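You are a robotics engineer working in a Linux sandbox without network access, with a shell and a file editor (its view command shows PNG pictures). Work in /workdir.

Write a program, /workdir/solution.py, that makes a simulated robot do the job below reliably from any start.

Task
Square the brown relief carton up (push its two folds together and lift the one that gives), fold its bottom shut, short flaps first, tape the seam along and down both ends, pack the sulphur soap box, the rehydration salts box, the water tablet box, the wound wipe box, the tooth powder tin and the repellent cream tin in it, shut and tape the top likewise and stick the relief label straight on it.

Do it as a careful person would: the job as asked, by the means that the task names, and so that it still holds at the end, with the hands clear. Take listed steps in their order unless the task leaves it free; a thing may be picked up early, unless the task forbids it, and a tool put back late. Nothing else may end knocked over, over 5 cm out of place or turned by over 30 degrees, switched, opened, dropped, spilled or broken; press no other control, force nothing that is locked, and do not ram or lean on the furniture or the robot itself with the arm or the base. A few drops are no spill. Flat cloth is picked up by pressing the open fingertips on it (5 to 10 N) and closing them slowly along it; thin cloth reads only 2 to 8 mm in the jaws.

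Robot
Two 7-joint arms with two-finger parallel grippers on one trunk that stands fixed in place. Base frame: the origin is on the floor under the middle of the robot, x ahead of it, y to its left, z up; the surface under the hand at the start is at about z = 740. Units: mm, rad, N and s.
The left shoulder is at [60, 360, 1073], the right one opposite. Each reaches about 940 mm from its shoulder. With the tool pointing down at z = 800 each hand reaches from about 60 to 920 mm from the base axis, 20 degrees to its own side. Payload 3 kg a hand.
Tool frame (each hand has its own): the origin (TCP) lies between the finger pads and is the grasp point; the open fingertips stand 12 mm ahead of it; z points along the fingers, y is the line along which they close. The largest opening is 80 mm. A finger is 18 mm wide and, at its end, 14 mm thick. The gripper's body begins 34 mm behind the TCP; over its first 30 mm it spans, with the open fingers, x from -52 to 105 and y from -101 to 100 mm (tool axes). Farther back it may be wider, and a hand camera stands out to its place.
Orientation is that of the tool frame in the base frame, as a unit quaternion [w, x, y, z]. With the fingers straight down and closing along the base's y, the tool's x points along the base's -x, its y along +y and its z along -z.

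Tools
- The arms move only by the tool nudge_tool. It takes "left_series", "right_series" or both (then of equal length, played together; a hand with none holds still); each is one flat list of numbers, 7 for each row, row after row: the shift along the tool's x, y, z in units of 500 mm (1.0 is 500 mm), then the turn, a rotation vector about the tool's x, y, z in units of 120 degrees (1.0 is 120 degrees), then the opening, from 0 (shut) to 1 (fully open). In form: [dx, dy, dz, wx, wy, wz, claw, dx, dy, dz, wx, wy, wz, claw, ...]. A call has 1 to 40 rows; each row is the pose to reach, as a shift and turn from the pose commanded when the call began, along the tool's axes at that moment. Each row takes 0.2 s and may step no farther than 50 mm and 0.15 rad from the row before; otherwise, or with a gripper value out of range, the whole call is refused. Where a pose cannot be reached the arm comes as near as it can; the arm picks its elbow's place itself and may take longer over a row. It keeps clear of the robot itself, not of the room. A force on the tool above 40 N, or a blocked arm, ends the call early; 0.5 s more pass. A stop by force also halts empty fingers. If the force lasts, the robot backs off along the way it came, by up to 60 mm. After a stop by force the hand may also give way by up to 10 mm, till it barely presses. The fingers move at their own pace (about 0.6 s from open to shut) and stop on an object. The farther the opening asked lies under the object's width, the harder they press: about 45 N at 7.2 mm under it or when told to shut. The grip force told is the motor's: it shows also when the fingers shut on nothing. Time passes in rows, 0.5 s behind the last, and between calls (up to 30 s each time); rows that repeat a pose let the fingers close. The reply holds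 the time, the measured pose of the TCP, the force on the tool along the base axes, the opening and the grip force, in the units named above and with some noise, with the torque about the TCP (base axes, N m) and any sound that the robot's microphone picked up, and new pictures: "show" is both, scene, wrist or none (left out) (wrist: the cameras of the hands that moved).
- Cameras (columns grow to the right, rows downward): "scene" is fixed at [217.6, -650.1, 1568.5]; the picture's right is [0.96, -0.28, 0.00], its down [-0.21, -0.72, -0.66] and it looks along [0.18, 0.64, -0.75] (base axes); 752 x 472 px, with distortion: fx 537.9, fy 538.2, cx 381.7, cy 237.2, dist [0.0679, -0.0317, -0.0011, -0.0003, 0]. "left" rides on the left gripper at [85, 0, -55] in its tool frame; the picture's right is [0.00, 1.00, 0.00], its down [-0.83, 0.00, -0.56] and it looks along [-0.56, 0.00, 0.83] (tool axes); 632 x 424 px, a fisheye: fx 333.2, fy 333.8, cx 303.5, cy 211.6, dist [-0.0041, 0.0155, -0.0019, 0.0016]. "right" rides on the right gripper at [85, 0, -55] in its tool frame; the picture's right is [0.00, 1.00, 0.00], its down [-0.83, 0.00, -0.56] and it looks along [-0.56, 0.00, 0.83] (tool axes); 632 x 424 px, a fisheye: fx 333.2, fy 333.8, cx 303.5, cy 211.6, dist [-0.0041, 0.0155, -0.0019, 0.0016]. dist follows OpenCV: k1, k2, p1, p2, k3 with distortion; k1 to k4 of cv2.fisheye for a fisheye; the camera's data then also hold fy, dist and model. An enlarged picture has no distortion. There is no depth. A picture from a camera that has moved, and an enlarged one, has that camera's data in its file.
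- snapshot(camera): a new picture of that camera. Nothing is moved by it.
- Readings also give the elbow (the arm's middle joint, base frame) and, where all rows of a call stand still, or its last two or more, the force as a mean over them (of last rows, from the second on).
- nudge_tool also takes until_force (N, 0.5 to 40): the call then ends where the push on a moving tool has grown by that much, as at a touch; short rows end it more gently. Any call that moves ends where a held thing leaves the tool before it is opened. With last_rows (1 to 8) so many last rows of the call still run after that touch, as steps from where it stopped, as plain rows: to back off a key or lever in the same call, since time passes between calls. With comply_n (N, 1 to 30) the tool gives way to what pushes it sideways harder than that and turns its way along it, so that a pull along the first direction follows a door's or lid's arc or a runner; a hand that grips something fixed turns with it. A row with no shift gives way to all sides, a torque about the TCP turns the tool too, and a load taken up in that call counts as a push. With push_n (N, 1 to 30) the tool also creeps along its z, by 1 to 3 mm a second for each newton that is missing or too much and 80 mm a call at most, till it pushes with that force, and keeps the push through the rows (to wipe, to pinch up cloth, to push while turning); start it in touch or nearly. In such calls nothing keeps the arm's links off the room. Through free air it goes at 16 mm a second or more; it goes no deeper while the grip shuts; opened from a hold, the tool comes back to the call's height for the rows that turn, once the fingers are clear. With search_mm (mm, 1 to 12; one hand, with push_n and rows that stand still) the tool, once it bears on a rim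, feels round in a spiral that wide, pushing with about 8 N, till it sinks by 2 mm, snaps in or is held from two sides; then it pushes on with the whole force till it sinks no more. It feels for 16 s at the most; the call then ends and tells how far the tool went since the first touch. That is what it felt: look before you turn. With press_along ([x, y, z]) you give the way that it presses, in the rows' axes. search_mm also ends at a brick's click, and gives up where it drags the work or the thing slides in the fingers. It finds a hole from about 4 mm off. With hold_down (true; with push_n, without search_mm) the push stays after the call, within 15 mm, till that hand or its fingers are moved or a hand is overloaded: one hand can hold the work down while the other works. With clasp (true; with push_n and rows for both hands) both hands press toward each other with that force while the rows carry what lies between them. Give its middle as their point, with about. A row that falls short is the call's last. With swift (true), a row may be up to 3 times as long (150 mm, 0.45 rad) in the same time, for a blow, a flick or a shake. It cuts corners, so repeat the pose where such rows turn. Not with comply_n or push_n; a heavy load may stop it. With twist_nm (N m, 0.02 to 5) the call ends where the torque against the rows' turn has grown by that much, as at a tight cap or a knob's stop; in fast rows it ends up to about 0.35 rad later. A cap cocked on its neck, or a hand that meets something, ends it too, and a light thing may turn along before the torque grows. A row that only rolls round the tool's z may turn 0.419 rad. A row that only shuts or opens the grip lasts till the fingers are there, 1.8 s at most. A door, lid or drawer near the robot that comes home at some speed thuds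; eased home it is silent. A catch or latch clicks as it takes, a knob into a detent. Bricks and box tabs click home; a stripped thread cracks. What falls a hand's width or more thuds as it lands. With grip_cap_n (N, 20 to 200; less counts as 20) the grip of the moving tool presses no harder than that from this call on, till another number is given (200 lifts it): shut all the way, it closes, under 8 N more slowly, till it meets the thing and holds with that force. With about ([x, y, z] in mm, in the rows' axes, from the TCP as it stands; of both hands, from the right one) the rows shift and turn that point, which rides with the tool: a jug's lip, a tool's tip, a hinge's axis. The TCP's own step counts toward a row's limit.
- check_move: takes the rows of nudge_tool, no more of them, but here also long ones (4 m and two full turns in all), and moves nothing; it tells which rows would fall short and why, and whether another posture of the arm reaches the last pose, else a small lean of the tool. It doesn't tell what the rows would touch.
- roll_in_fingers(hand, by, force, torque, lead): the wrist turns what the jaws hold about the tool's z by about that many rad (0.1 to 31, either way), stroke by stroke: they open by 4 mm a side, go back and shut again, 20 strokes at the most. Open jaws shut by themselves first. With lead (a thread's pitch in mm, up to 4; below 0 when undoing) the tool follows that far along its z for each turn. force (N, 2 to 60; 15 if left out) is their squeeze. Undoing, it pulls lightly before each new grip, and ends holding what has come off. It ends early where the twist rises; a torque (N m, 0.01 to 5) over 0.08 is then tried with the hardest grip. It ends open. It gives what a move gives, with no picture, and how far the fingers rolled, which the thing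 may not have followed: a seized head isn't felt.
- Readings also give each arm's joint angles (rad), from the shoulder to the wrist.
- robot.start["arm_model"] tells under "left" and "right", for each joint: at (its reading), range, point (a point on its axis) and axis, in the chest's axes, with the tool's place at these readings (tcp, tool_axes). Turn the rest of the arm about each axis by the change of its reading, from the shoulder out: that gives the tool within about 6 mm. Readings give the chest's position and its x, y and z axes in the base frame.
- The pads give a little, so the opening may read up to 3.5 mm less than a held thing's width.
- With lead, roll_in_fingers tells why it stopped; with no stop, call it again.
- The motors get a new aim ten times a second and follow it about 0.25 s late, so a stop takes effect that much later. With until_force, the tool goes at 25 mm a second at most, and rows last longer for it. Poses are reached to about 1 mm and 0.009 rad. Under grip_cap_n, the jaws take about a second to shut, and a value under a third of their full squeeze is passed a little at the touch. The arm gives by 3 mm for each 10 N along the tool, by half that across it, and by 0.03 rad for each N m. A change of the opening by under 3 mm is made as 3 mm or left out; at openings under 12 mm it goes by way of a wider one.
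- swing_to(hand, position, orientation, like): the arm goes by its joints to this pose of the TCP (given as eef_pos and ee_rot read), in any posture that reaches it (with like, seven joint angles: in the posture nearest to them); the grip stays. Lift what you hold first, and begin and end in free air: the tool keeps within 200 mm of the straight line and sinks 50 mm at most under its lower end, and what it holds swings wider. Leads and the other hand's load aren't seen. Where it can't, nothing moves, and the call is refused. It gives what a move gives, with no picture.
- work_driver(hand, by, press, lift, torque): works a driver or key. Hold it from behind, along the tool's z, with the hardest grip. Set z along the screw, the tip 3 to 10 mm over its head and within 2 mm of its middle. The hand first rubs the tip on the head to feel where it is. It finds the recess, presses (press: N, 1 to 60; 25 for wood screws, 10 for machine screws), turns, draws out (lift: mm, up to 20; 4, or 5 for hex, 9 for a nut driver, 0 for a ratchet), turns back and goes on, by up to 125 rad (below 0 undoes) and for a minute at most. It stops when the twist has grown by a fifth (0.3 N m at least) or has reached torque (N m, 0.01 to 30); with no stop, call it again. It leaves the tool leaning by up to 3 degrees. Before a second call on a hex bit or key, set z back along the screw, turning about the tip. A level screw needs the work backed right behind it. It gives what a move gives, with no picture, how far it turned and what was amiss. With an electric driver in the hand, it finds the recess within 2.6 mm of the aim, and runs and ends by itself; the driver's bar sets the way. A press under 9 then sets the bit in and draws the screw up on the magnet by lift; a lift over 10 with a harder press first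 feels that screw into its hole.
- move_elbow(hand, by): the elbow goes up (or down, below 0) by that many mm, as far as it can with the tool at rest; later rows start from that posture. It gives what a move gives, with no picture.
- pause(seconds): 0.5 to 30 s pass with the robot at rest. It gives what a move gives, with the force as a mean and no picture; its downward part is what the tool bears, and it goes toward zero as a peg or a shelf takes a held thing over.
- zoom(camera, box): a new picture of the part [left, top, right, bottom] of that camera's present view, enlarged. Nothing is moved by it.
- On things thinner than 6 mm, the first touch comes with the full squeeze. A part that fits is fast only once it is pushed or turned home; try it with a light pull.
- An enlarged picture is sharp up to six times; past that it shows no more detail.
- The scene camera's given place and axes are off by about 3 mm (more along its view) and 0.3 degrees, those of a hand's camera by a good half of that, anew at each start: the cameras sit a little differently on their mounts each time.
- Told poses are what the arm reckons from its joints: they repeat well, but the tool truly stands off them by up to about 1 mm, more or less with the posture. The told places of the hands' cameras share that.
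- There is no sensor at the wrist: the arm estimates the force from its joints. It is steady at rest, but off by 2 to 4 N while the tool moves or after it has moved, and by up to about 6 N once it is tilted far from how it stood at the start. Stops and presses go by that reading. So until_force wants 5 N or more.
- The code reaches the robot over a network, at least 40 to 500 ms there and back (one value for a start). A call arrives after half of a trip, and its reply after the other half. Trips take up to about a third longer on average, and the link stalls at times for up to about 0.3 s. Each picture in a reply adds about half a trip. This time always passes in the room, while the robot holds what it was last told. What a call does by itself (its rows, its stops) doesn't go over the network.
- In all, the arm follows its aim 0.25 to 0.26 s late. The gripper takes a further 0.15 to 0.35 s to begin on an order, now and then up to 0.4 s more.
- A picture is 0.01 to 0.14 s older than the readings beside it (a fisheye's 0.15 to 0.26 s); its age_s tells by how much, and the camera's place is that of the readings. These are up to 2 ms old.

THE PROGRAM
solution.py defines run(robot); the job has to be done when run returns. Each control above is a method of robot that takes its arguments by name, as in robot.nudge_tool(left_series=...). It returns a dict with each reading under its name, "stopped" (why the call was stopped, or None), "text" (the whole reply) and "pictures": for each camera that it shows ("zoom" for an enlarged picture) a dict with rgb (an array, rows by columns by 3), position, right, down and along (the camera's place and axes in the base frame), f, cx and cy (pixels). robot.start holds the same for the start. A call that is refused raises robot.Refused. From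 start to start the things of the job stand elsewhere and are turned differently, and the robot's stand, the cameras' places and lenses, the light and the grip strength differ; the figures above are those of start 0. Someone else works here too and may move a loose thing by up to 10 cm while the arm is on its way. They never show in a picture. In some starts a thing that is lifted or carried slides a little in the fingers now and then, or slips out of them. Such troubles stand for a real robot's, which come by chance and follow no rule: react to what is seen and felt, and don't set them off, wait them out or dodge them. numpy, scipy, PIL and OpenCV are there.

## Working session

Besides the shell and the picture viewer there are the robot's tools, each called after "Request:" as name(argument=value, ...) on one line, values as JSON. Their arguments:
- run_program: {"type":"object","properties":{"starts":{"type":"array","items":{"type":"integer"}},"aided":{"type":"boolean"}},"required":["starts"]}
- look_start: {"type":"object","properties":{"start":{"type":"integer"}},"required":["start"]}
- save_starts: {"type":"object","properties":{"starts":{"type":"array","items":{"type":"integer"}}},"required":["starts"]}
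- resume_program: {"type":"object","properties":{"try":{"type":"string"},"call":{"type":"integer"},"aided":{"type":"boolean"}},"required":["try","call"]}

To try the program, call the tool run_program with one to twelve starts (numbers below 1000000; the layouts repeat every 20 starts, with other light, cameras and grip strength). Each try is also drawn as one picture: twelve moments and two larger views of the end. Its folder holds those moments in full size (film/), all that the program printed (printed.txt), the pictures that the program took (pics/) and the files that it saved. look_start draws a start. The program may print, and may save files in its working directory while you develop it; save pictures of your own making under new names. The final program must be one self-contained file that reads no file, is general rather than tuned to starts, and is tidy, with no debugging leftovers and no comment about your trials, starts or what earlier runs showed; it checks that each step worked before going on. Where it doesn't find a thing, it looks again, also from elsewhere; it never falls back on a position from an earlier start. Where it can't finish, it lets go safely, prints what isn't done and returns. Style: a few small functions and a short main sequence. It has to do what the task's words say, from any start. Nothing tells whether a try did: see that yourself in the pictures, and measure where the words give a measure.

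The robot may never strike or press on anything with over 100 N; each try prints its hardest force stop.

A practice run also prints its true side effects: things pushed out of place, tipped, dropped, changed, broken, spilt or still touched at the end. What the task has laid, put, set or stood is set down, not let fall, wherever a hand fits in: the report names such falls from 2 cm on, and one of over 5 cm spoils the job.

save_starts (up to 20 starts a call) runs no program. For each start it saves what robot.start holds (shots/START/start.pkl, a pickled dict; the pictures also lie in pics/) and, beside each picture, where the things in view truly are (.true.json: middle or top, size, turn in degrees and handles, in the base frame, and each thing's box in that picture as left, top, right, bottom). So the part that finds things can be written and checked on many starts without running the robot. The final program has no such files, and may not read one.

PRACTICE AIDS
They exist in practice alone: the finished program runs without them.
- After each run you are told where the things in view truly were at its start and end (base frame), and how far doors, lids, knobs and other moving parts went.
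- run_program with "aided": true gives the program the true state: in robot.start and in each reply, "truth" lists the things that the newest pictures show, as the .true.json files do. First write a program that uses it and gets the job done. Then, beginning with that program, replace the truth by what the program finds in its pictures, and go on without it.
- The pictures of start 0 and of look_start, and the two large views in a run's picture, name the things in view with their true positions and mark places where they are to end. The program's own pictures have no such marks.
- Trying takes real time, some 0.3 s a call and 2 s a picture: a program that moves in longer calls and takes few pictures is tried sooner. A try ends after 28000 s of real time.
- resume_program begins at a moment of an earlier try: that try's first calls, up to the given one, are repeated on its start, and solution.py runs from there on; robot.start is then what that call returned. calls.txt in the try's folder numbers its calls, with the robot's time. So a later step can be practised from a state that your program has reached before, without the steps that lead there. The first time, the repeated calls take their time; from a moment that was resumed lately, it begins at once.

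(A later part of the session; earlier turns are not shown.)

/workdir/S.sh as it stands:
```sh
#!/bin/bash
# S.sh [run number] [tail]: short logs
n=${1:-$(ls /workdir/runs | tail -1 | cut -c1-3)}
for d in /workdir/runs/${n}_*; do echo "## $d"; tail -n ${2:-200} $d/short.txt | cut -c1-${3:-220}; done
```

```bash
cd /workdir && cat p/d_carton.py p/e_tape.py
```

```text
# ---------------------------------------------------------------- setting the carton up

def drag_flat(arms, flat, to):
    """Slides the flat carton under two fingertips to where both hands have room."""
    for _ in range(4):
        flat = search(arms, "right", flat.moved(0, -95), find_flat)
        if np.linalg.norm(flat.o - to.o) < 14 and abs(flat.yaw) < 4:
            return flat
        a, b = flat(0, -95, 0), to(0, -95, 0)
        way = [Place(*(a + t * (b - a))[:2], flat.yaw * (1 - t * t)).tips((0, 0, 8), down(0), 80)
               for t in np.linspace(0, 1, 8)]
        arms.go(right=[lifted(way[0], 100), lifted(way[0], 12)])
        arms.press("right", [STILL] * 12, -Z, 8)
        arms.press("right", [lifted(pose, arms.aim["right"][0][2] - pose[0][2]) for pose in way], -Z, 8, step=10)
        flat = to
    raise Trouble("the flat carton would not slide")


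def at_folds(flat, left, right, z):
    return {"left": (flat(0, left, z), flat.R @ down(-90), 45), "right": (flat(0, right, z), flat.R @ down(90), 45)}


def lifting(flat, angle):
    """The left hand stops one fold while the right one pushes the other up on its arc."""
    right = at_folds(flat, 0, -105.5 - 0.38 * angle - 190 * cos(angle), 7 + 190 * sin(angle))["right"]
    return dict(at_folds(flat, 119, 0, 13), right=right)


def squeezing(flat, angle):
    """Both hands at the folds while the carton stands on the crease between them."""
    rise = np.degrees(np.arctan2(190 * sin(angle), 220 + 190 * cos(angle))) - 11
    lean, y = 0.3 * max(0, angle - 75), -110 - 0.35 * (angle - 30)
    left = vec(0, y + 220 * cos(rise) + 9 * cos(lean), 13 + 220 * sin(rise) - 9 * sin(lean))
    right = vec(0, y - 190 * cos(angle - rise) - 9 * cos(lean / 2), 7 + 190 * sin(angle - rise) - 9 * sin(lean / 2))
    return {"left": (flat(*left), flat.R @ rot(X, -lean) @ down(-90), 45),
            "right": (flat(*right), flat.R @ rot(X, lean / 2) @ down(90), 45)}


def square_up(arms, flat):
    """Pushes the two folds together and on past square, so that the carton stays open."""
    arms.both([at_folds(flat, 133, -323, z) for z in (220, 40)])
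    arms.both([at_folds(flat, 133, -323, 13)], step=10)
    arms.both([lifting(flat, 2)], step=3)
    arms.both([lifting(flat, angle) for angle in range(4, 31, 2)] + [squeezing(flat, angle) for angle in range(35, 124, 4)])
    arms.wait(30)
    arms.both([squeezing(flat, angle) for angle in range(118, 85, -4)])
    arms.go(left=arms.shifted("left", vec(0, 60, 60)), right=arms.shifted("right", vec(0, -40, 60)))
    guesses = [(*flat(0, dy, 0)[:2], flat.yaw, 85) for dy in range(-120, 1, 20)]
    tube, (corner,), match = fit(carton_views(arms, flat.moved(0, -70)), "card", tube_shape, guesses, (15, 15, 5, 8))
    if match < 0.85 or not 68 < corner < 112:
        raise Trouble("the carton did not stay square")
    return tube.moved(0, -135 / np.tan(np.radians(corner)))


def clasp(box, half, z, roll=0, steep=False):
    """The right fingertips lie flat on one wall and turn it; a left fingertip is its pivot."""
    pitch, side, drop = (35, 10, 13) if steep else (12, 13, 9)
    return {"left": box.tips((-13, half + 9 * sin(pitch) + 14 * sin(side), z - drop),
                             rot(Z, -side) @ rot(X, pitch - 90) @ down(90), 0),
            "right": box.tips((0, -half, z), rot(Y, roll) @ rot(X, 90) @ down(-90), 60)}


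def tumble(arms, box, to, half, heights, angle):
    """Lifts the carton between both hands and turns its near side up by the angle."""
    above = clasp(box, half + 70, 350, -angle)
    arms.swing("left", above["left"], [.5, .3, .3, 2.2, 2.3, .6, .4])
    arms.swing("right", above["right"], [.5, .4, -.7, 1.9, .9, 2, .4 - np.radians(angle)])
    arms.both([above, clasp(box, half + 30, heights[0], -angle)])
    arms.both([clasp(box, half - 6, heights[0], -angle)], step=5)
    if (arms.force("left") - arms.force("right")) @ box.R[:, 1] < 12:
        raise Trouble("the carton is not between the hands")
    low = heights[1] < 120
    arms.both([clasp(b, half - 6, 195, roll) for b, roll in ((box, -angle), (to, -angle * 0.75), (to, -angle / 2), (to, 0))]
              + [clasp(to, half - 6, max(120, heights[1] + 10), 0, steep) for steep in (False, low)], step=15)
    arms.both([clasp(to, half - 6, heights[1] - 2, 0, low)], step=5)
    arms.both([clasp(to, half + 20, heights[1], 0, low)], step=8)
    arms.both([clasp(to, half + 70, 350, 0, low)])
    arms.swing("right", view_pose(to, "right"), [.3, -.5, -.4, 2.2, 0, 1.5, -1.6])
    arms.swing("left", view_pose(to, "left"), [.8, -.5, .1, 2.2, 0, 1.2, 0])


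def stand_bottom_up(arms, tube, spot):
    tumble(arms, tube, Place(spot.o[0] + 39, spot.o[1], 0), LONG, (135, 141), 90)
    return find_box(arms, Place(*spot.o[:2], 90), UPTURNED, (0, 0, 0, 0))[0]


def tuck_short_flaps(arms, box):
    """Folds the bottom's short flaps far in, so that they spring back no more than to level."""
    def pushing(phi, lean, reach=42, out=0):
        poses = {}
        for h, s in HANDS:
            R = rot(X, -s * lean) @ down(0)
            at = vec(24, s * (LONG + 2 + out - reach * sin(phi)), UPTURNED + reach * cos(phi)) - s * 14 * R[:, 1]
            poses[h] = box.moved(turn=-90).tips(at, R, 0)
        return poses

    way = [pushing(phi, np.interp(phi, (0, 66, 110, 125, 155), (75, 35, 35, 32, 14))) for phi in range(0, 156, 5)]
    arms.both([pushing(0, 40, 150, 60), pushing(0, 75, 42, 40)] + way[::3] + way[-1:])
    arms.wait(30)
    arms.both(way[:11:-3] + [pushing(30, 45, 60), pushing(0, 30, 150, 60)])


def steer(arms, box, to):
    """Pinches the left flap and slides the upturned carton to a place."""
    def pinching(t, up, opening):
        place = Place(*(box.o + t * (to.o - box.o))[:2], box.yaw + t * (to.yaw - box.yaw))
        return place(0, WIDE - 1, UPTURNED + 75 + up), place.R @ down(0), opening

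    arms.go(left=arms.shifted("left", vec(0, 100, 0)), right=pinching(0, 110, 60))
    arms.go(right=pinching(0, 0, 60), step=20)
    if arms.grip("right", 0) < 0.8:
        raise Trouble("the flap was not between the fingers")
    arms.go(right=[pinching(t, 1, 0) for t in np.linspace(0, 1, 12)])
    arms.grip("right", 60)
    arms.go(right=pinching(1, 80, 60))


def on_flap(box, side, crease, phi, reach=58, lean=25, out=0, skew=0):
    """The fingertips on the outside of a flap that is folded in by phi; side 0 is the left wall."""
    R = rot(X, -lean)
    at = vec(0, (LONG if side % 180 else WIDE) + out - reach * sin(phi) + 3 * cos(phi),
             crease + reach * cos(phi) + 5 * sin(phi)) + np.clip(90 - phi - lean, -9, 9) * R[:, 1]
    return box.moved(turn=side).tips(at, rot(Y, skew) @ R @ down(-90), 0 if skew else 50)


def on_long_flaps(box, crease, *how):
    return {"left": on_flap(box, 0, crease, *how), "right": on_flap(box, 180, crease, *how)}


def crease_long_flaps(arms, box, crease):
    """Keeps the long flaps down till their creases have set, and lets them go."""
    arms.wait(30)
    arms.both([on_long_flaps(box, crease, *how) for how in ((70,), (45,), (30, 80), (0, 170, 10, 40))])


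def fold_bottom(arms, box, spot):
    tuck_short_flaps(arms, box)
    box, _ = find_box(arms, box, UPTURNED, (0, 90, 0, 90))
    steer(arms, box, spot)
    box, _ = find_box(arms, spot, UPTURNED, (0, 90, 0, 90))
    arms.both([on_long_flaps(box, UPTURNED, *how) for how in ((0, 170, 10, 40), (0, 62, 25, 30))])
    arms.both([on_long_flaps(box, UPTURNED, phi) for phi in (*range(0, 91, 10), 93)])
    crease_long_flaps(arms, box, UPTURNED)
    return box


def turn_upright(arms, box):
    """Turns the carton over and bends its long flaps out of the hand's way."""
    def splaying(phi, up=0):
        return {h: box.tips((0, s * (85 + 70 * sin(phi)), RIM + 2 + 70 * cos(phi) + up),
                            rot(X, -s * 8) @ down(-s * 90), 50) for h, s in HANDS}

    tumble(arms, box, box, WIDE, (117, 72), 180)
    box, _ = find_box(arms, box, RIM, (0, 0, 0, 0))
    arms.both([splaying(-7, 150), splaying(-7, 50)])
    arms.both([splaying(phi) for phi in (-7, *range(0, 101, 10))], step=15)
    arms.wait(25)
    arms.both([splaying(70), splaying(40), splaying(40, 100)])
    return find_box(arms, box, RIM, (-62, 0, -62, 0))[0]


def fold_top(arms, box):
    """Folds the short flaps, and holds them down while the long ones follow."""
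    def on_short_flaps(phi, out=0, up=0):
        return {h: lifted(on_flap(box, -s * 90, RIM, phi, 60 - phi / 9, lean, out, -12), up)
                for (h, s), lean in zip(HANDS, (8, 0))}

    def fold(hand, side):
        outside = on_flap(box, side, RIM, -65, 85, out=20)
        arms.go(**{hand: [lifted(outside, 100), outside] + [
            on_flap(box, side, RIM, phi, np.interp(phi, (-65, 0), (85, 60))) for phi in (-65, *range(-60, 81, 10), 88)]})

    arms.both([on_short_flaps(0, 15, 90), on_short_flaps(0, 15)] + [on_short_flaps(phi) for phi in (*range(0, 91, 10), 96)])
    arms.wait(15)
    arms.both([on_short_flaps(70), on_short_flaps(45), on_short_flaps(45, 20, 70)])
    R = rot(X, 10) @ down(90)
    arms.go(left=box.tips((0, 230, 260), down(-90)))
    arms.go(right=[box.tips((0, -45, 230), R, 80), box.tips((0, -45, 150), R)])
    arms.go(right=box.tips((0, -45, 85), R), step=8)
    arms.press("right", [STILL] * 10, -Z, 10, hold_down=True)
    fold("left", 0)
    arms.press("left", [STILL] * 8, -Z, 10, hold_down=True)
    arms.go(right=[box.tips((0, -55, 130), R), box.tips((0, -70, 220), R)])
    fold("right", 180)
    arms.go(right=on_flap(box, 180, RIM, 92, 60))
    crease_long_flaps(arms, box, RIM)


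# ---------------------------------------------------------------- taping

ROLLER = vec(139, -52, 30)                  # in the gun's frame: nose, roll side, up
GUN_GRIP = vec(-45, -19.5, 30), rot(Y, -18) @ down(0)


def gun_grip(gun, up=0, opening=None):
    return gun(*GUN_GRIP[0]) + up * Z, gun.R @ GUN_GRIP[1], opening


def take_gun(arms, gun):
    """Picks the gun up by its handle; gives the place where it lay."""
    for _ in range(4):
        gun = search(arms, "right", gun, find_gun)
        seen = find_gun(arms.look(right=[gun_grip(gun, 200, 60), gun_grip(gun, 70)]), near(gun, 150))
        if not seen or np.linalg.norm(seen.o - gun.o) > 15:
            continue
        gun = seen
        arms.go(right=[gun_grip(gun, 45), gun_grip(gun)], step=15)
        if 19 < arms.grip("right", 0) < 27:
            arms.go(right=gun_grip(gun, 30), step=10)
            return gun
        arms.grip("right", 60)
    raise Trouble("the tape gun could not be picked up")


def lay_gun(arms, gun):
    arms.go(right=gun_grip(gun, 20), step=25)
    arms.go(right=gun_grip(gun, 1), step=5)
    arms.grip("right", 60)
    arms.go(right=gun_grip(gun, 150))


def roller_at(box, x, z, tilt, y=0):
    """Hand pose that puts the roller over the seam; the handle leans by tilt toward -x."""
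    nose, side = vec(sin(tilt), 0, -cos(tilt)), vec(cos(tilt), 0, sin(tilt))
    R = box.R @ np.column_stack([nose, side, np.cross(nose, side)])
    return box(x, y, z) + R @ (GUN_GRIP[0] - ROLLER), R @ GUN_GRIP[1], None


def hold(arms, box, at, R, opening):
    """The left fingertips come down on the carton's top and stay pressing."""
    arms.go(left=box.tips(at + Z * 5, R, opening), step=15)
    arms.press("left", [STILL] * 8, -Z, 14, hold_down=True)


def flatten(arms, box, top):
    """The right hand pushes both long flaps down; the left one takes over, leaning clear of the tape's way."""
    R, S = rot(Y, 20) @ down(180), rot(Z, -52) @ rot(Y, -30) @ down(0)
    arms.go(right=[box.tips((65, -60, top + 170), R, 80), box.tips((65, 0, top + 90), R)],
            left=[box.tips((-72, 150, top + 200), S, 80), box.tips((-72, 90, top + 160), S)])
    arms.go(right=box.tips((65, 0, top + 3), R), step=12)
    arms.go(left=[box.tips((-72, 0, top + 70), S), box.tips((-72, 0, top + 30), S)])
    hold(arms, box, vec(-72, 0, top + 2), S, 80)
    arms.go(right=[box.tips((75, 0, top + 50), R), box.tips((75, -120, top + 150), R)])


def stroke(arms, box, top):
    """Rolls the tape up the far end, along the seam and down the near end, and cuts it.

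    On the ends the gun gives in the fingers, so the roller is led ever deeper to keep it pressing."""
    def move(*way, step=12):
        arms.go(right=[roller_at(box, x, top + z, *rest) for x, z, *rest in way], step=step)

    def roll(z, *xs):
        arms.press("right", [roller_at(box, x, top + z, 3) for x in xs], -Z, 8, step=8)
        return z + (arms.aim["right"][0] - roller_at(box, xs[-1], top + z, 3)[0])[2]

    arms.go(right=arms.raised("right", 280))
    arms.swing("right", roller_at(box, 20, 290, 0, -200), [-.8, .7, .6, 1.3, .6, 2.1, 1])
    move((135, 50, 0, -60), (135, 30, 0), (135, -55, 0), step=30)
    move((124, -55, 0), (119, -55, 0), (112, -4, 0), (111, 8, 0), (106, 13, 0), (102, 14, 3), step=6)
    z = roll(14, *[102] * 6, 50)
    arms.go(left=[arms.shifted("left", 30 * Z), arms.shifted("left", box.R @ vec(35, 170, 100))])
    z = roll(z, -60)
    R = rot(X, -20) @ down(-90)
    arms.go(left=[box.tips((85, 150, top + 70), R, 30), box.tips((80, 30, top + 40), R)])
    hold(arms, box, vec(80, 30, top + 3), R, 30)
    z = roll(z, -104)
    move((-104, z + 6, 3), (-104, z + 6, 62))
    move((-106, z - 1, 62), *[(-111 - 11 * sin(t), (z - 2) * cos(t), 62) for t in (0, 30, 60, 90)], (-108, -52, 62))
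    for tilt in (50, 46, 43, 40, 37):
        move((-108, -52, tilt), (-108, -52, tilt))
        if arms.heard("snap"):
            break
    move((-140, -48, 42), (-150, 30, 20), step=15)
    arms.go(left=[box.tips((80, 40, top + 50), R), box.tips((60, 200, top + 120), R)])
    move((-60, 40, 0, -200), step=40)


def tape_seen(pics, box, top):
    """The share of the far end, the seam and the near end on which the tape's redder colour shows."""
    def taped(pic, points):
        hue, saturation, _ = cv2.split(cv2.GaussianBlur(balanced(pic), (0, 0), 1))
        red = [cv2.remap(saturation * (1 - hue / 60), *np.float32(project(pic, box.points(points + y * Y))).T[..., None],
                         cv2.INTER_LINEAR) for y in (-45, -9, 9, 45)]
        return np.minimum(red[1], red[2]) > (red[0] + red[3]) / 2 + 0.04

    tail = [vec(0, 0, top - z) for z in range(10, 40, 3)]
    seam = np.array([(x, 0, top) for x in range(-100, 101, 5)])
    return (taped(pics[0], tail + LONG * X).mean(), (taped(pics[0], seam) | taped(pics[1], seam)).mean(),
            taped(pics[1], tail - LONG * X).mean())


def tape_shut(arms, box, crease, gun, gun_to):
    """Tapes the seam and lays the gun down; gives the carton's place."""
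    flatten(arms, box, crease + 3)
    pics = arms.look(right=camera_pose(box(0, 0, crease), 130, 0, 340)) + arms.look(right=view_pose(box, "right"))
    box, _ = find_box(arms, box, crease, (90, 90, 90, 90), pics)
    take_gun(arms, gun)
    stroke(arms, box, crease + 3)
    arms.go(right=gun_grip(gun_to, 200))
    lay_gun(arms, gun_to)
    pics = arms.look(**{h: [arms.raised(h, 350), camera_pose(box(s * 90, 0, crease - 30), box.yaw - 50 - s * 88, 42, 400)]
                        for h, s in HANDS})
    box, flaps = find_box(arms, box, crease, (90, 90, 90, 90), pics)
    short('  tape',tape_seen(pics, box, crease + 3))
    if min(tape_seen(pics, box, crease + 3)) < 0.8:
        raise Trouble("the tape does not lie as it should")
    return box
```

```bash
cd /workdir && cat p/f_pack.py p/g_label.py p/z_dev.py; cat fake.py t_g2.py lay.py
```

```text
# ---------------------------------------------------------------- packing

DEPTH = 14.0                    # how far the fingertips reach down a thing's sides
CARRY = 240.0


def easy_yaw(hand, p):
    """The yaw of a hand pointing down at p that leaves its wrist in mid-range."""
    x, y = p[:2] - SHOULDER[hand]
    return np.degrees(np.arctan2(y, x)) - 45 * dict(HANDS)[hand]


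def twist(hand, pose):
    return wrap(np.degrees(np.arctan2(-pose[1][1, 0], -pose[1][0, 0])) - easy_yaw(hand, pose[0]))


def travel(arms, hand, pose):
    """A way for the hand over everything on the bench to a pose."""
    p, q = arms.raised(hand, CARRY)[0], vec(*pose[0][:2], max(pose[0][2], TABLE + CARRY))
    a, b = twist(hand, arms.aim[hand]), twist(hand, pose)
    between = [(p + t * (q - p), down(easy_yaw(hand, p + t * (q - p)) + a + t * (b - a)), pose[2]) for t in (1 / 3, 2 / 3)]
    return [(p, None, None), *between, (q, *pose[1:]), pose]


def rest(arms, hand):
    arms.go(**{hand: travel(arms, hand, (vec(450, 540 * dict(HANDS)[hand], 1100), down(0), 80))}, slack=80)


def best_pose(hand, place, turns, height, opening, blocks):
    """The roomiest way to bring the fingertips down over a place, and the room it leaves."""
    def worth(pose):
        return min(room(hand_points(pose), blocks), 20) - abs(twist(hand, pose)) / 40 - 99 * (abs(twist(hand, pose)) > 150)

    pose = max((place.tips((0, 0, height), down(turn), opening) for turn in turns), key=worth)
    return pose, room(hand_points(pose), blocks)


def best_grasp(hand, place, size, blocks):
    turns = range(0, 360, 15 if size[0] == size[1] else 180)
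    return best_pose(hand, place, turns, size[2] - DEPTH, size[1] + 22, blocks)


def plan_push(hand, place, size, blocks):
    """The push on one of a thing's sides that best frees it: first and last hand pose, and where it gets to."""
    plans = []
    for turn in range(0, 360, 30 if size[0] == size[1] else 90):
        half = size[turn % 180 > 0] / 2
        first, free = best_pose(hand, place.moved(turn=turn).moved(-half - 25), range(0, 360, 15), size[2] - DEPTH, 0, blocks)
        for by in range(20, 111, 15):
            to, last = place.moved(by * cos(turn), by * sin(turn)), place.moved(turn=turn)(by + 12, 0, 0) - place.o
            free = min(free, room(hand_points((first[0] + last, *first[1:])), blocks),
                       room(np.vstack([good_shape(size)(to)[0], to.o]), blocks) + 4)
            worth = 9 * min(free, 4) + min(best_grasp(hand, to, size, blocks)[1], 20) - by / 40
            plans.append((worth, first, (first[0] + last, *first[1:]), to))
    return max(plans, key=lambda plan: plan[0])[1:]


def push_clear(arms, hand, place, size, blocks):
    """Pushes a thing to where the hand fits round it."""
    first, last, to = plan_push(hand, place, size, blocks)
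    arms.go(**{hand: travel(arms, hand, lifted(first, 40))})
    if not arms.go(**{hand: first}, step=8, until_force=10):
        arms.go(**{hand: [last, (0.9 * last[0] + 0.1 * first[0], None, None)]}, step=10)
    return to


def hand_for(arms, place):
    """The hand that reaches a place best; the other one makes way."""
    hand, other = ("left", "right") if reach("left", place.o) > 330 else ("right", "left")
    if abs(arms.aim[other][0][1]) < 520:
        rest(arms, other)
    return hand


def pick(arms, bench, box, name):
    """Takes one of the goods; gives the hand that holds it."""
    size, place = GOODS[name][1], bench.goods[name]
    blocks = bench.blocks(name) + [(box, (226, 360, 190)), (Place(*SHOULDER["left"], 0), (200, 200, 400))]
    for _ in range(8):
        hand = hand_for(arms, place)
        hover = lifted(best_grasp(hand, place, size, blocks)[0], 90)
        was, place = place, find_good(arms.look(**{hand: travel(arms, hand, hover)}), near(place, 60), name)
        if not place or np.linalg.norm(place.o - was.o) > 20:
            place = search(arms, hand, was, find_good, name)
            continue
        pose, free = best_grasp(hand, place, size, blocks)
        if free < 6:
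            place = push_clear(arms, hand, place, size, blocks)
            continue
        arms.go(**{hand: travel(arms, hand, lifted(pose, 90)) if abs(twist(hand, pose) - twist(hand, hover)) > 60 else lifted(pose, 90)})
        arms.go(**{hand: lifted(pose, DEPTH + 12)})
        if not arms.go(**{hand: pose}, step=5, until_force=10) and abs(arms.grip(hand, 0) - size[1] + 1.5) < 4:
            return hand
        arms.grip(hand, pose[2])
    raise Trouble(f"the {name} could not be picked up")


def stow(arms, hand, box, name):
    """Sets the held thing down in its place in the carton."""
    _, (_, width, height), row, column, z, lean = GOODS[name]
    R = rot(X, column * lean) @ down(0 if row > 0 else -180)
    at = vec(row * 45, column * (45 - (height - DEPTH) * sin(lean)), FLOOR + z + height - DEPTH + width / 2 * sin(lean))
    arms.go(**{hand: travel(arms, hand, box.tips(at + 30 * Z, R, 0))})
    arms.go(**{hand: box.tips(at - 4 * Z, R)}, step=3, until_force=6)
    arms.grip(hand, width + 10)
    arms.go(**{hand: box.tips(vec(*at[:2], CARRY), R)})


def pack(arms, bench, box):
    for name in GOODS:
        hand = pick(arms, bench, box, name)
        del bench.goods[name]
        stow(arms, hand, box, name)
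    return find_box(arms, box, RIM, (-62, 0, -62, 0))[0]


# ---------------------------------------------------------------- labelling

TOP = RIM + 2.5


def pinch(label, x, z, pitch, opening=None):
    """Left hand pose at the label's near end, one finger above it and one below."""
    return label.tips((x, 0, z), rot(Y, pitch - 90) @ down(-90), opening)


def turn_shut_carton(arms, box, by):
    """A fingertip on each long wall turns the carton clockwise."""
    def pushers(turn, gap, z):
        b = box.moved(turn=turn)
        return {h: b.tips((s * 75, s * (WIDE + 9 + gap), z), rot(X, -s * 10) @ down(-s * 90), 0) for h, s in HANDS}

    arms.both([pushers(0, 25, 220), pushers(0, 12, 68)])
    arms.both([pushers(turn, 0, 68) for turn in np.linspace(0, by, 15)], step=10)
    arms.both([pushers(by, 12, 68), pushers(by, 25, 220)])
    return find_box(arms, box.moved(turn=by), RIM, (90, 90, 90, 90))[0]


def take_label(arms, label):
    label = search(arms, "left", label, find_label)
    arms.go(left=[label.tips((-100, 0, 250), down(-90), 44), pinch(label, -80, 150, 40), pinch(label, -60, 84, 40)])
    arms.go(left=pinch(label, -38, 84, 40), step=8)
    arms.go(left=pinch(label, -38, 90, 40, 20), step=8)
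    arms.grip("left", 0)
    arms.go(left=[pinch(label, -35, 105, 40), pinch(label, -25, 135, 40), pinch(label, -25, 190, 40)], step=6)


def lay_label(arms, label):
    """Lays the label's far end down, holds it there and lets the rest follow."""
    R = rot(Y, 28) @ down(180)
    arms.go(left=pinch(label, -6, TOP + 130, 42), right=label.tips((60, -300, 280), down(180), 50))
    arms.go(left=pinch(label, -6, TOP + 85, 42))
    arms.go(left=[pinch(label, x, TOP + z, 42) for x, z in ((-6, 72), (-20, 52), (-31, 28))], step=4)
    arms.go(right=[label.tips((70, -60, TOP + 130), R), label.tips((40, 0, TOP + 30), R)])
    arms.go(right=label.tips((38, 0, TOP + 8), R), step=8)
    arms.press("right", [STILL] * 8, -Z, 8, hold_down=True)
    arms.grip("left", 20)
    arms.go(left=pinch(label, -60, TOP + 42, 42), step=3)
    arms.go(left=[pinch(label, -110, TOP + 110, 42), pinch(label.moved(0, 200), -60, TOP + 200, 42)])
    for x in (40, 15, -15, -42):
        arms.go(right=[arms.shifted("right", 15 * Z), label.tips((x, 0, TOP + 15), down(180), 44),
                       label.tips((x, 0, TOP + 3), down(180))], step=15)
        arms.press("right", [STILL] * 8, -Z, 10)


def stick_label(arms, bench, box):
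    box = turn_shut_carton(arms, box, -55)
    take_label(arms, bench.label)
    lay_label(arms, box.moved(0, 46))
    label, _, match = fit(carton_views(arms, box), "white", label_shape(TOP), [(*box(0, 46, 0)[:2], box.yaw)], (10, 10, 6))
    if match < 0.6 or abs(label.yaw - box.yaw) > 6:
        raise Trouble("the label is not straight on the carton")


# ======== dev harness
import json, builtins, pickle
def log(*a):
    with open('log.txt','a') as f: f.write(' '.join(str(x) for x in a)+'\n')
def short(*a):
    log(*a)
    with open('short.txt','a') as f: f.write(' '.join(str(x) for x in a)+'\n')
SPY=[]; ARMS=[]
class Spy:
    def __init__(s,r): s.r=r; s.start=r.start; s.Refused=r.Refused; s.n=N0; s.truth={}; s.new={}; s.take(r.start); SPY.append(s)
    def take(s,o):
        s.new={t['name']:t for t in o.get('truth',[]) or []}; s.truth.update(s.new)
    def __getattr__(s,k):
        def f(**kw):
            try: o=getattr(s.r,k)(**kw)
            except s.r.Refused as e:
                short('REFUSED',s.n+1,k,kw.get('hand'),str(e)[:200]); raise
            s.n+=1
            if o.get('pictures'): s.take(o)
            hs=[h for h in('left','right') if h+'_series' in kw or kw.get('hand')==h]
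            if k in('nudge_tool','swing_to','move_elbow'):
                (short if o['stopped'] and 'as was asked' not in o['stopped'] else log)(f"{s.n}[{o['time']:.0f}]{'S' if k=='swing_to' else ''}"+''.join(f" {h[0]}{np.round(o[h+'_eef_pos']).astype(int).tolist()} F{np.round(o[h+'_force']).astype(int).tolist()}"+(f" w{o[h+'_grip_width']}" if o[h+'_grip_force']>2 else '')+(f" q{np.round(o[h+'_joint angles'],1).tolist()}" if not QUIET else '') for h in hs).replace(', ',','),(o['stopped'] or '')[8:130])
            ex=[l for l in o['text'].split('\n') if not l.startswith(('left_','right_','time','chest','left joints','right joints','stops so far','stopped in'))]
            if ex and k not in('zoom','snapshot'): short(f'   {s.n} TEXT',str(ex)[:200])
            return o
        return f
def P(p): return f"({p.o[0]:.0f},{p.o[1]:.0f},{p.yaw:.1f})" if p else 'None'
def dump(b):
    short('edges',*np.round([b.front,b.right,b.left,b.back]),'open',P(b.opening),'park',P(b.park),'spot',P(b.spot),'worth %.0f'%b.worth(b.spot))
    json.dump(SPY[0].truth,open('truth.json','w')); pickle.dump(({h:v for h,v in ARMS[0].squint.items()},{k:(v.o[0],v.o[1],v.yaw) for k,v in vars(b).items() if isinstance(v,Place)},{k:(v.o[0],v.o[1],v.yaw) for k,v in b.goods.items()},[b.front,b.right,b.left,b.back]),open('bench.pkl','wb'))
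def tr(new,*more):
    out=[]
    for n,t in new.items():
        if n=='brown relief carton' and 'carton' in more: out.append(f"C{t['centre']} y{t['yaw']} t{t['tilt']}")
        elif n.endswith('inside') and 'carton' in more: out.append(f"I{t['top']}")
        elif 'now' in t and 'carton' in more:
            if abs(t['now'])>1.5: out.append(f"{''.join(w[0] if w!='back' else 'k' for w in n[20:].split())} {t['now']:.0f}")
        elif 'now' not in t and 'carton' not in n and any(m in n for m in more): out.append(f"{t.get('centre')} y{t.get('yaw')} t{t.get('tilt')}")
    return ' '.join(sorted(out)).replace('.0','').replace(', ',',')
def T(a,*more):
    a.robot.snapshot(camera='scene'); short('   T',tr(SPY[0].new,*more))
_fit=fit
def fit(pics,colour,shape,guesses,steps,glossy=False):
    r=_fit(pics,colour,shape,guesses,steps,glossy)
    key={'card':'carton','white':'relief label','yellow':'soap','blue':'water','orange':'salts','green':'wipe','purple':'repellent','red':'tooth' if glossy else 'gun'}[colour]
    short(f'  fit@{SPY[0].n}',key,P(r[0]),np.round(r[1]).astype(int).tolist() or '','%.2f'%r[2],'|',tr(SPY[0].new,key))
    views,scores,solids=DBG.pop(); ims=[]
    for v in views:
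        im=np.uint8(np.clip(cv2.cvtColor(cv2.merge([v.hue,v.sat,v.val]),cv2.COLOR_HSV2BGR),0,255))
        cv2.drawContours(im,cv2.findContours(v.cover(solids),cv2.RETR_LIST,cv2.CHAIN_APPROX_NONE)[0],-1,(255,0,255),1); ims.append(im)
    cv2.imwrite(f'fit_{SPY[0].n:03d}_{key.split()[-1]}.jpg',np.hstack(ims))
    return r
def traced(name):
    f=globals()[name]
    def g(*a,**k):
        short(f'> {name} @{SPY[0].n}',*[x for x in a if isinstance(x,str)]); return f(*a,**k)
    globals()[name]=g
for _n in 'take_gun lay_gun drag_flat square_up tumble tuck_short_flaps steer crease_long_flaps flatten stroke turn_upright pick push_clear fold_top turn_shut_carton take_label lay_label'.split():
    if _n in globals(): traced(_n)
def peek(a,cam,box):
    return a.robot.zoom(camera=cam,box=box)['pictures']['zoom']
def run(robot):
    a=Arms(Spy(robot)); ARMS.append(a)
    for h,_ in HANDS:
        a.aim[h]=(*a.pose(h),0 if a.now[h+'_grip_force']>5 else min(80,a.width(h)))
    try: main(a)
    except Trouble as e:
        import traceback; short('TROUBLE',SPY[0].n,e,[f.name+':%d'%f.lineno for f in traceback.extract_tb(e.__traceback__) if f.name not in('g','run','main','go','both')]); robot.snapshot(camera='scene')
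    except Exception as e:
        import traceback; short(traceback.format_exc()[-500:]); robot.snapshot(camera='scene')

def restore(a,run):
    sq,pl,goods,e=pickle.load(open(run,'rb')) if isinstance(run,str) else pickle.loads(run)
    a.squint=sq; b=Bench.__new__(Bench)
    for k,v in pl.items(): setattr(b,k,Place(*v))
    b.goods={k:Place(*v) for k,v in goods.items()}; b.front,b.right,b.left,b.back=e
    b.feeder=[(b.label.moved(28), (120, 118, 76)), (b.label, (110, 91, 76))]
    return b
from vlib import *
from lay import L
import pickle
def short(*a): pass
def fake(s):
    l,r=sv(s); b=Bench.__new__(Bench); b.find_edges([l,r]); d=L[s]
    if 'label feeder' in d:
        f=d['label feeder']; b.label=Place(*f['centre'][:2],f['yaw']+90).moved(-28)
    else:
        c=d['brown relief carton']; F=Place(*c['centre'][:2],c['yaw']+90)
        b.label=find_label([l],lambda p:b.holds(p)&(F.local(p)[...,1]>115)&(F.local(p)[...,1]<450))
    if s==18: b.label=Place(742,-5,10)
    if s==19: b.label=Place(716,20,-5)
    b.feeder=[(b.label.moved(28), (120, 118, 76)), (b.label, (110, 91, 76))]
    b.goods={n:Place(*d[n]['centre'][:2],d[n]['yaw']) for n in GOODS}
    b.choose_places([r]); b.back=b.front+445
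    b.spot=max((Place(b.front + dx, b.label.o[1] - dy, SEAM) for dx in range(110, 290, 10) for dy in range(150, 340, 10)), key=b.worth); return b
P=lambda p:f"({p.o[0]:.0f},{p.o[1]:.0f},{p.yaw:.0f})"
if __name__=='__main__':
  for s in range(20):
    b=fake(s); out=[]; t0=time.time(); w=b.worth(b.spot)
    for name in GOODS:
        size,place=GOODS[name][1],b.goods[name]
        blocks = b.blocks(name) + [(b.spot, (226, 360, 190)), (Place(*SHOULDER["left"], 0), (200, 200, 400))]
        hand='left' if reach('left',place.o)>330 else 'right'
        pose,free=best_grasp(hand,place,size,blocks)
        if free<6:
            first,last,to=plan_push(hand,place,size,blocks)
            out.append(f"{name[:5]}{hand[0]} {free:.0f} push {np.linalg.norm(to.o-place.o):.0f} r{room(hand_points(first),blocks):.0f}/{room(hand_points(last),blocks):.0f} ->{best_grasp(hand,to,size,blocks)[1]:.0f}")
        del b.goods[name]
    print(s,*np.int32([b.front,b.right,b.left,b.back]),P(b.label),P(b.opening),P(b.park),P(b.spot),'%.0f'%w,'|',' | '.join(out),'%.1fs'%(time.time()-t0))
from fake import *
for s in range(20):
    b=fake(s); out=[]
    col=[(Place(*SHOULDER["left"], 0), (200, 200, 400))]; car=[(b.spot, (226, 360, 190))]
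    H=lambda n:'left' if reach('left',b.goods[n].o)>330 else 'right'
    def free(n,extra): return best_grasp(H(n),b.goods[n],GOODS[n][1],b.blocks(n)+col+extra)[1]
    def take(n,extra):
        for k in range(3):
            f=free(n,extra)
            if f>=6: return
            size,place,blocks=GOODS[n][1],b.goods[n],b.blocks(n)+col+extra
            first,last,to=plan_push(H(n),place,size,blocks); b.goods[n]=to
            out.append(f"{n[:4]}{H(n)[0]} {f:.0f} push {np.linalg.norm(to.o-place.o):.0f} r{room(hand_points(first),blocks):.0f}/{room(hand_points(last),blocks):.0f} ->{free(n,extra):.0f}")
        out.append('FAIL')
    for n in list(b.goods):
        if best_grasp(H(n),b.goods[n],GOODS[n][1],car)[1]<6:
            out.append('MOVE '+n[:4]); take(n,[]); del b.goods[n]
    out.append('||')
    while b.goods:
        n=max([n for n in b.goods if 'box' in n] or b.goods,key=lambda n:free(n,car)); take(n,car); del b.goods[n]
    print(s,P(b.spot),'%.0f'%b.worth.__func__(fake(s),b.spot),'|',' | '.join(out))
import json,glob,pickle,numpy as np
L={}
for s in range(20):
    d={}
    fs=glob.glob(f'shots/{s}/pics/*.true.json')+glob.glob(f'runs/007_start{s}/pics/*.true.json')
    for f in fs:
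        for t in json.load(open(f))['things']: d.setdefault(t['name'],t)
    for f in glob.glob(f'runs/0*_start{s}/truth.json'): d.update(json.load(open(f)))
    L[s]=d
if __name__=='__main__':
  for s,d in L.items():
    f=lambda n:(f"{d[n]['centre'][0]:4.0f},{d[n]['centre'][1]:4.0f},{d[n]['yaw']:4.0f}" if n in d else '      -       ')
    g=lambda n:(f"{d[n]['centre'][0]:4.0f},{d[n]['centre'][1]:4.0f}" if n in d else '    -    ')
    print(f'{s:2d} C',f('brown relief carton'),'G',f('red tape gun'),'F',f('label feeder'),'L',f('carton leaflet'),'|',' '.join(g(n) for n in('sulphur soap box','rehydration salts box','water tablet box','wound wipe box','tooth powder tin','repellent cream tin')))
```

```bash
cd /workdir && python3 lay.py; ls runs | tail -8; ls runs/075_start3 runs/075_start3/film; ./S.sh 075 30
```

```text
 0 C  465, -46, -77 G  439,-458,   0 F  568, 159,-101 L       -        |  277, 136  439, 288  438, 141  310, 265  489, 393  588, 337
 1 C  435,-172, -69 G       -        F  481,  63, -82 L       -        |  281, 138  449, 249  356, 186  327,  39  361, 314  643, 242
 2 C  474,-235, -77 G       -        F  683, -25, -92 L       -        |  457, 142  481,  11  581, 120  442, -72  666,  91  728, 169
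 3 C  403, -85, -90 G  427,-501,   2 F  544, 116, -90 L  757,-180, -90 |  290, 134  424, 316  286, 251  397, 193  543, 265  629, 251
 4 C  419,-103, -78 G  579,-460, -22 F       -        L       -        |  507, 180  381, 215  541, 299  458,  77  673, 247  759, 245
 5 C  608, -55,-125 G  616,-495,  -2 F  710, 172, -87 L       -        |  442, 136  575, 217  455, 317  585, 325  568, 133  714, 349
 6 C  471,-220, -70 G       -        F  666,   1,-103 L       -        |  389,  59  509,  73  388, 179  517, -34  718, 177  639, 122
 7 C  403, -85, -90 G  427,-501,   2 F  544, 116, -90 L  757,-180, -90 |  428, 329  383, 220  270, 140  401,  85  337, 305  646, 223
 8 C  403,-235, -90 G       -        F  544, -34, -90 L  757,-330, -90 |  279, -74  400,  62  271, 114  604, 161  418, 173  504, 170
 9 C  503,-135, -90 G  527,-551,   2 F  644,  66, -90 L  857,-230, -90 |  462, 265  531, 170  424, 130  452,  12  566, 250  664, 230
10 C  463,-234, -61 G       -        F  613,  16, -82 L       -        |  334, -41  566, 240  351, 184  458, 172  400,  43  672, 155
11 C  376,-173, -92 G  427,-551,   2 F  544,  66, -90 L  757,-230, -90 |  291,  48  373, 207  249, 248  373,  17  618, 247  496, 250
12 C  436,-162,-105 G       -        F  536,  60, -88 L  772,-321,-101 |  505, 200  337, 177  254, 208  309,  56  648, 189  421, 210
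13 C  499,-118, -80 G  537,-512, -16 F  656, 103, -81 L       -        |  387,  60  722, 307  386, 143  536,  74  534, 289  521, 176
14 C  543, -70, -82 G  604,-487,  30 F  661, 179, -75 L       -        |  427, 424  501, 317  416, 283  517, 197  652, 412  611, 332
15 C  530,-264, -79 G       -        F       -        L       -        |  396,-105  766, 114  514, 139  490, -62  489, 224  605, 232
16 C  644, -76, -95 G  577,-501,   2 F  694, 116, -90 L       -        |  534,  99  445, 315  413, 216  596, 334  714, 231  731, 310
17 C  387,-175, -90 G  427,-601,   2 F  544,  16, -90 L  757,-280, -90 |  297, 211  501, 220  307,  50  411, 142  292, 140  548, 134
18 C  528,-201, -65 G       -        F       -        L       -        |  488, 115  755, 233  507, 254  603,  31  610, 198  790, 125
19 C  601,-200,-100 G  613,-582,  12 F       -        L       -        |  514,  -3  614, -23  674, 210  609,  98  481,  86  803, 138
069_start3
069_start8
070_start3
071_start3
072_start3
073_start3
074_start3
075_start3
runs/075_start3:
calls.txt
film
film.png
fit_129_soap.jpg
fit_139_water.jpg
fit_152_salts.jpg
fit_162_wipe.jpg
fit_170_wipe.jpg
fit_173_wipe.jpg
fit_176_wipe.jpg
fit_183_wipe.jpg
fit_185_wipe.jpg
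fit_189_wipe.jpg
log.txt
pics
printed.txt
short.txt
solution.py

runs/075_start3/film:
00_335s.png
01_357s.png
02_376s.png
03_406s.png
04_431s.png
05_456s.png
06_480s.png
07_506s.png
08_537s.png
09_566s.png
10_579s.png
11_579s.png
## /workdir/runs/075_start3
> pick @126 sulphur soap box
  fit@129 soap (291,134,53.3)  0.98 | [290,134,754] y53 t0
> pick @137 water tablet box
  fit@139 water (287,251,59.0)  0.89 | [286,251,752] y-121 t0
> pick @148 rehydration salts box
  fit@152 salts (422,315,82.0)  0.98 | [424,316,756] y82 t0
> pick @160 wound wipe box
  fit@162 wipe (395,193,32.8)  0.91 | [397,193,755] y33 t0
> slide_clear @162 left
  fit@170 wipe (380,200,34.1)  0.88 | [381,201,755] y34 t0
  fit@173 wipe (381,199,33.7)  0.99 | [381,201,755] y34 t0
  fit@176 wipe (380,201,33.9)  0.89 | [381,201,755] y34 t0
> slide_clear @176 left
  fit@183 wipe (379,209,33.7)  0.92 | [377,209,755] y34 t0
  fit@185 wipe (379,210,34.7)  0.94 | [377,209,755] y34 t0
  fit@189 wipe (375,209,34.2)  0.92 | [377,209,755] y34 t0
> slide_clear @189 left
193[579] l[375,223,782] F[2,0,-2] q[0.7,0.2,-0.2,2.8,0.4,0.1,-1.1] in row 4 (left hand): the force on the tool passed its limit at 40 N (the readings are from after the stop); the commanded
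TROUBLE 193 stopped in row 4 (left hand): the force on the tool passed its limit at 40 N (the readings are from after the stop); the commanded pose is now the measured one ['pack:950', 'pick:927', 'slide_clear:902', 'pre
```

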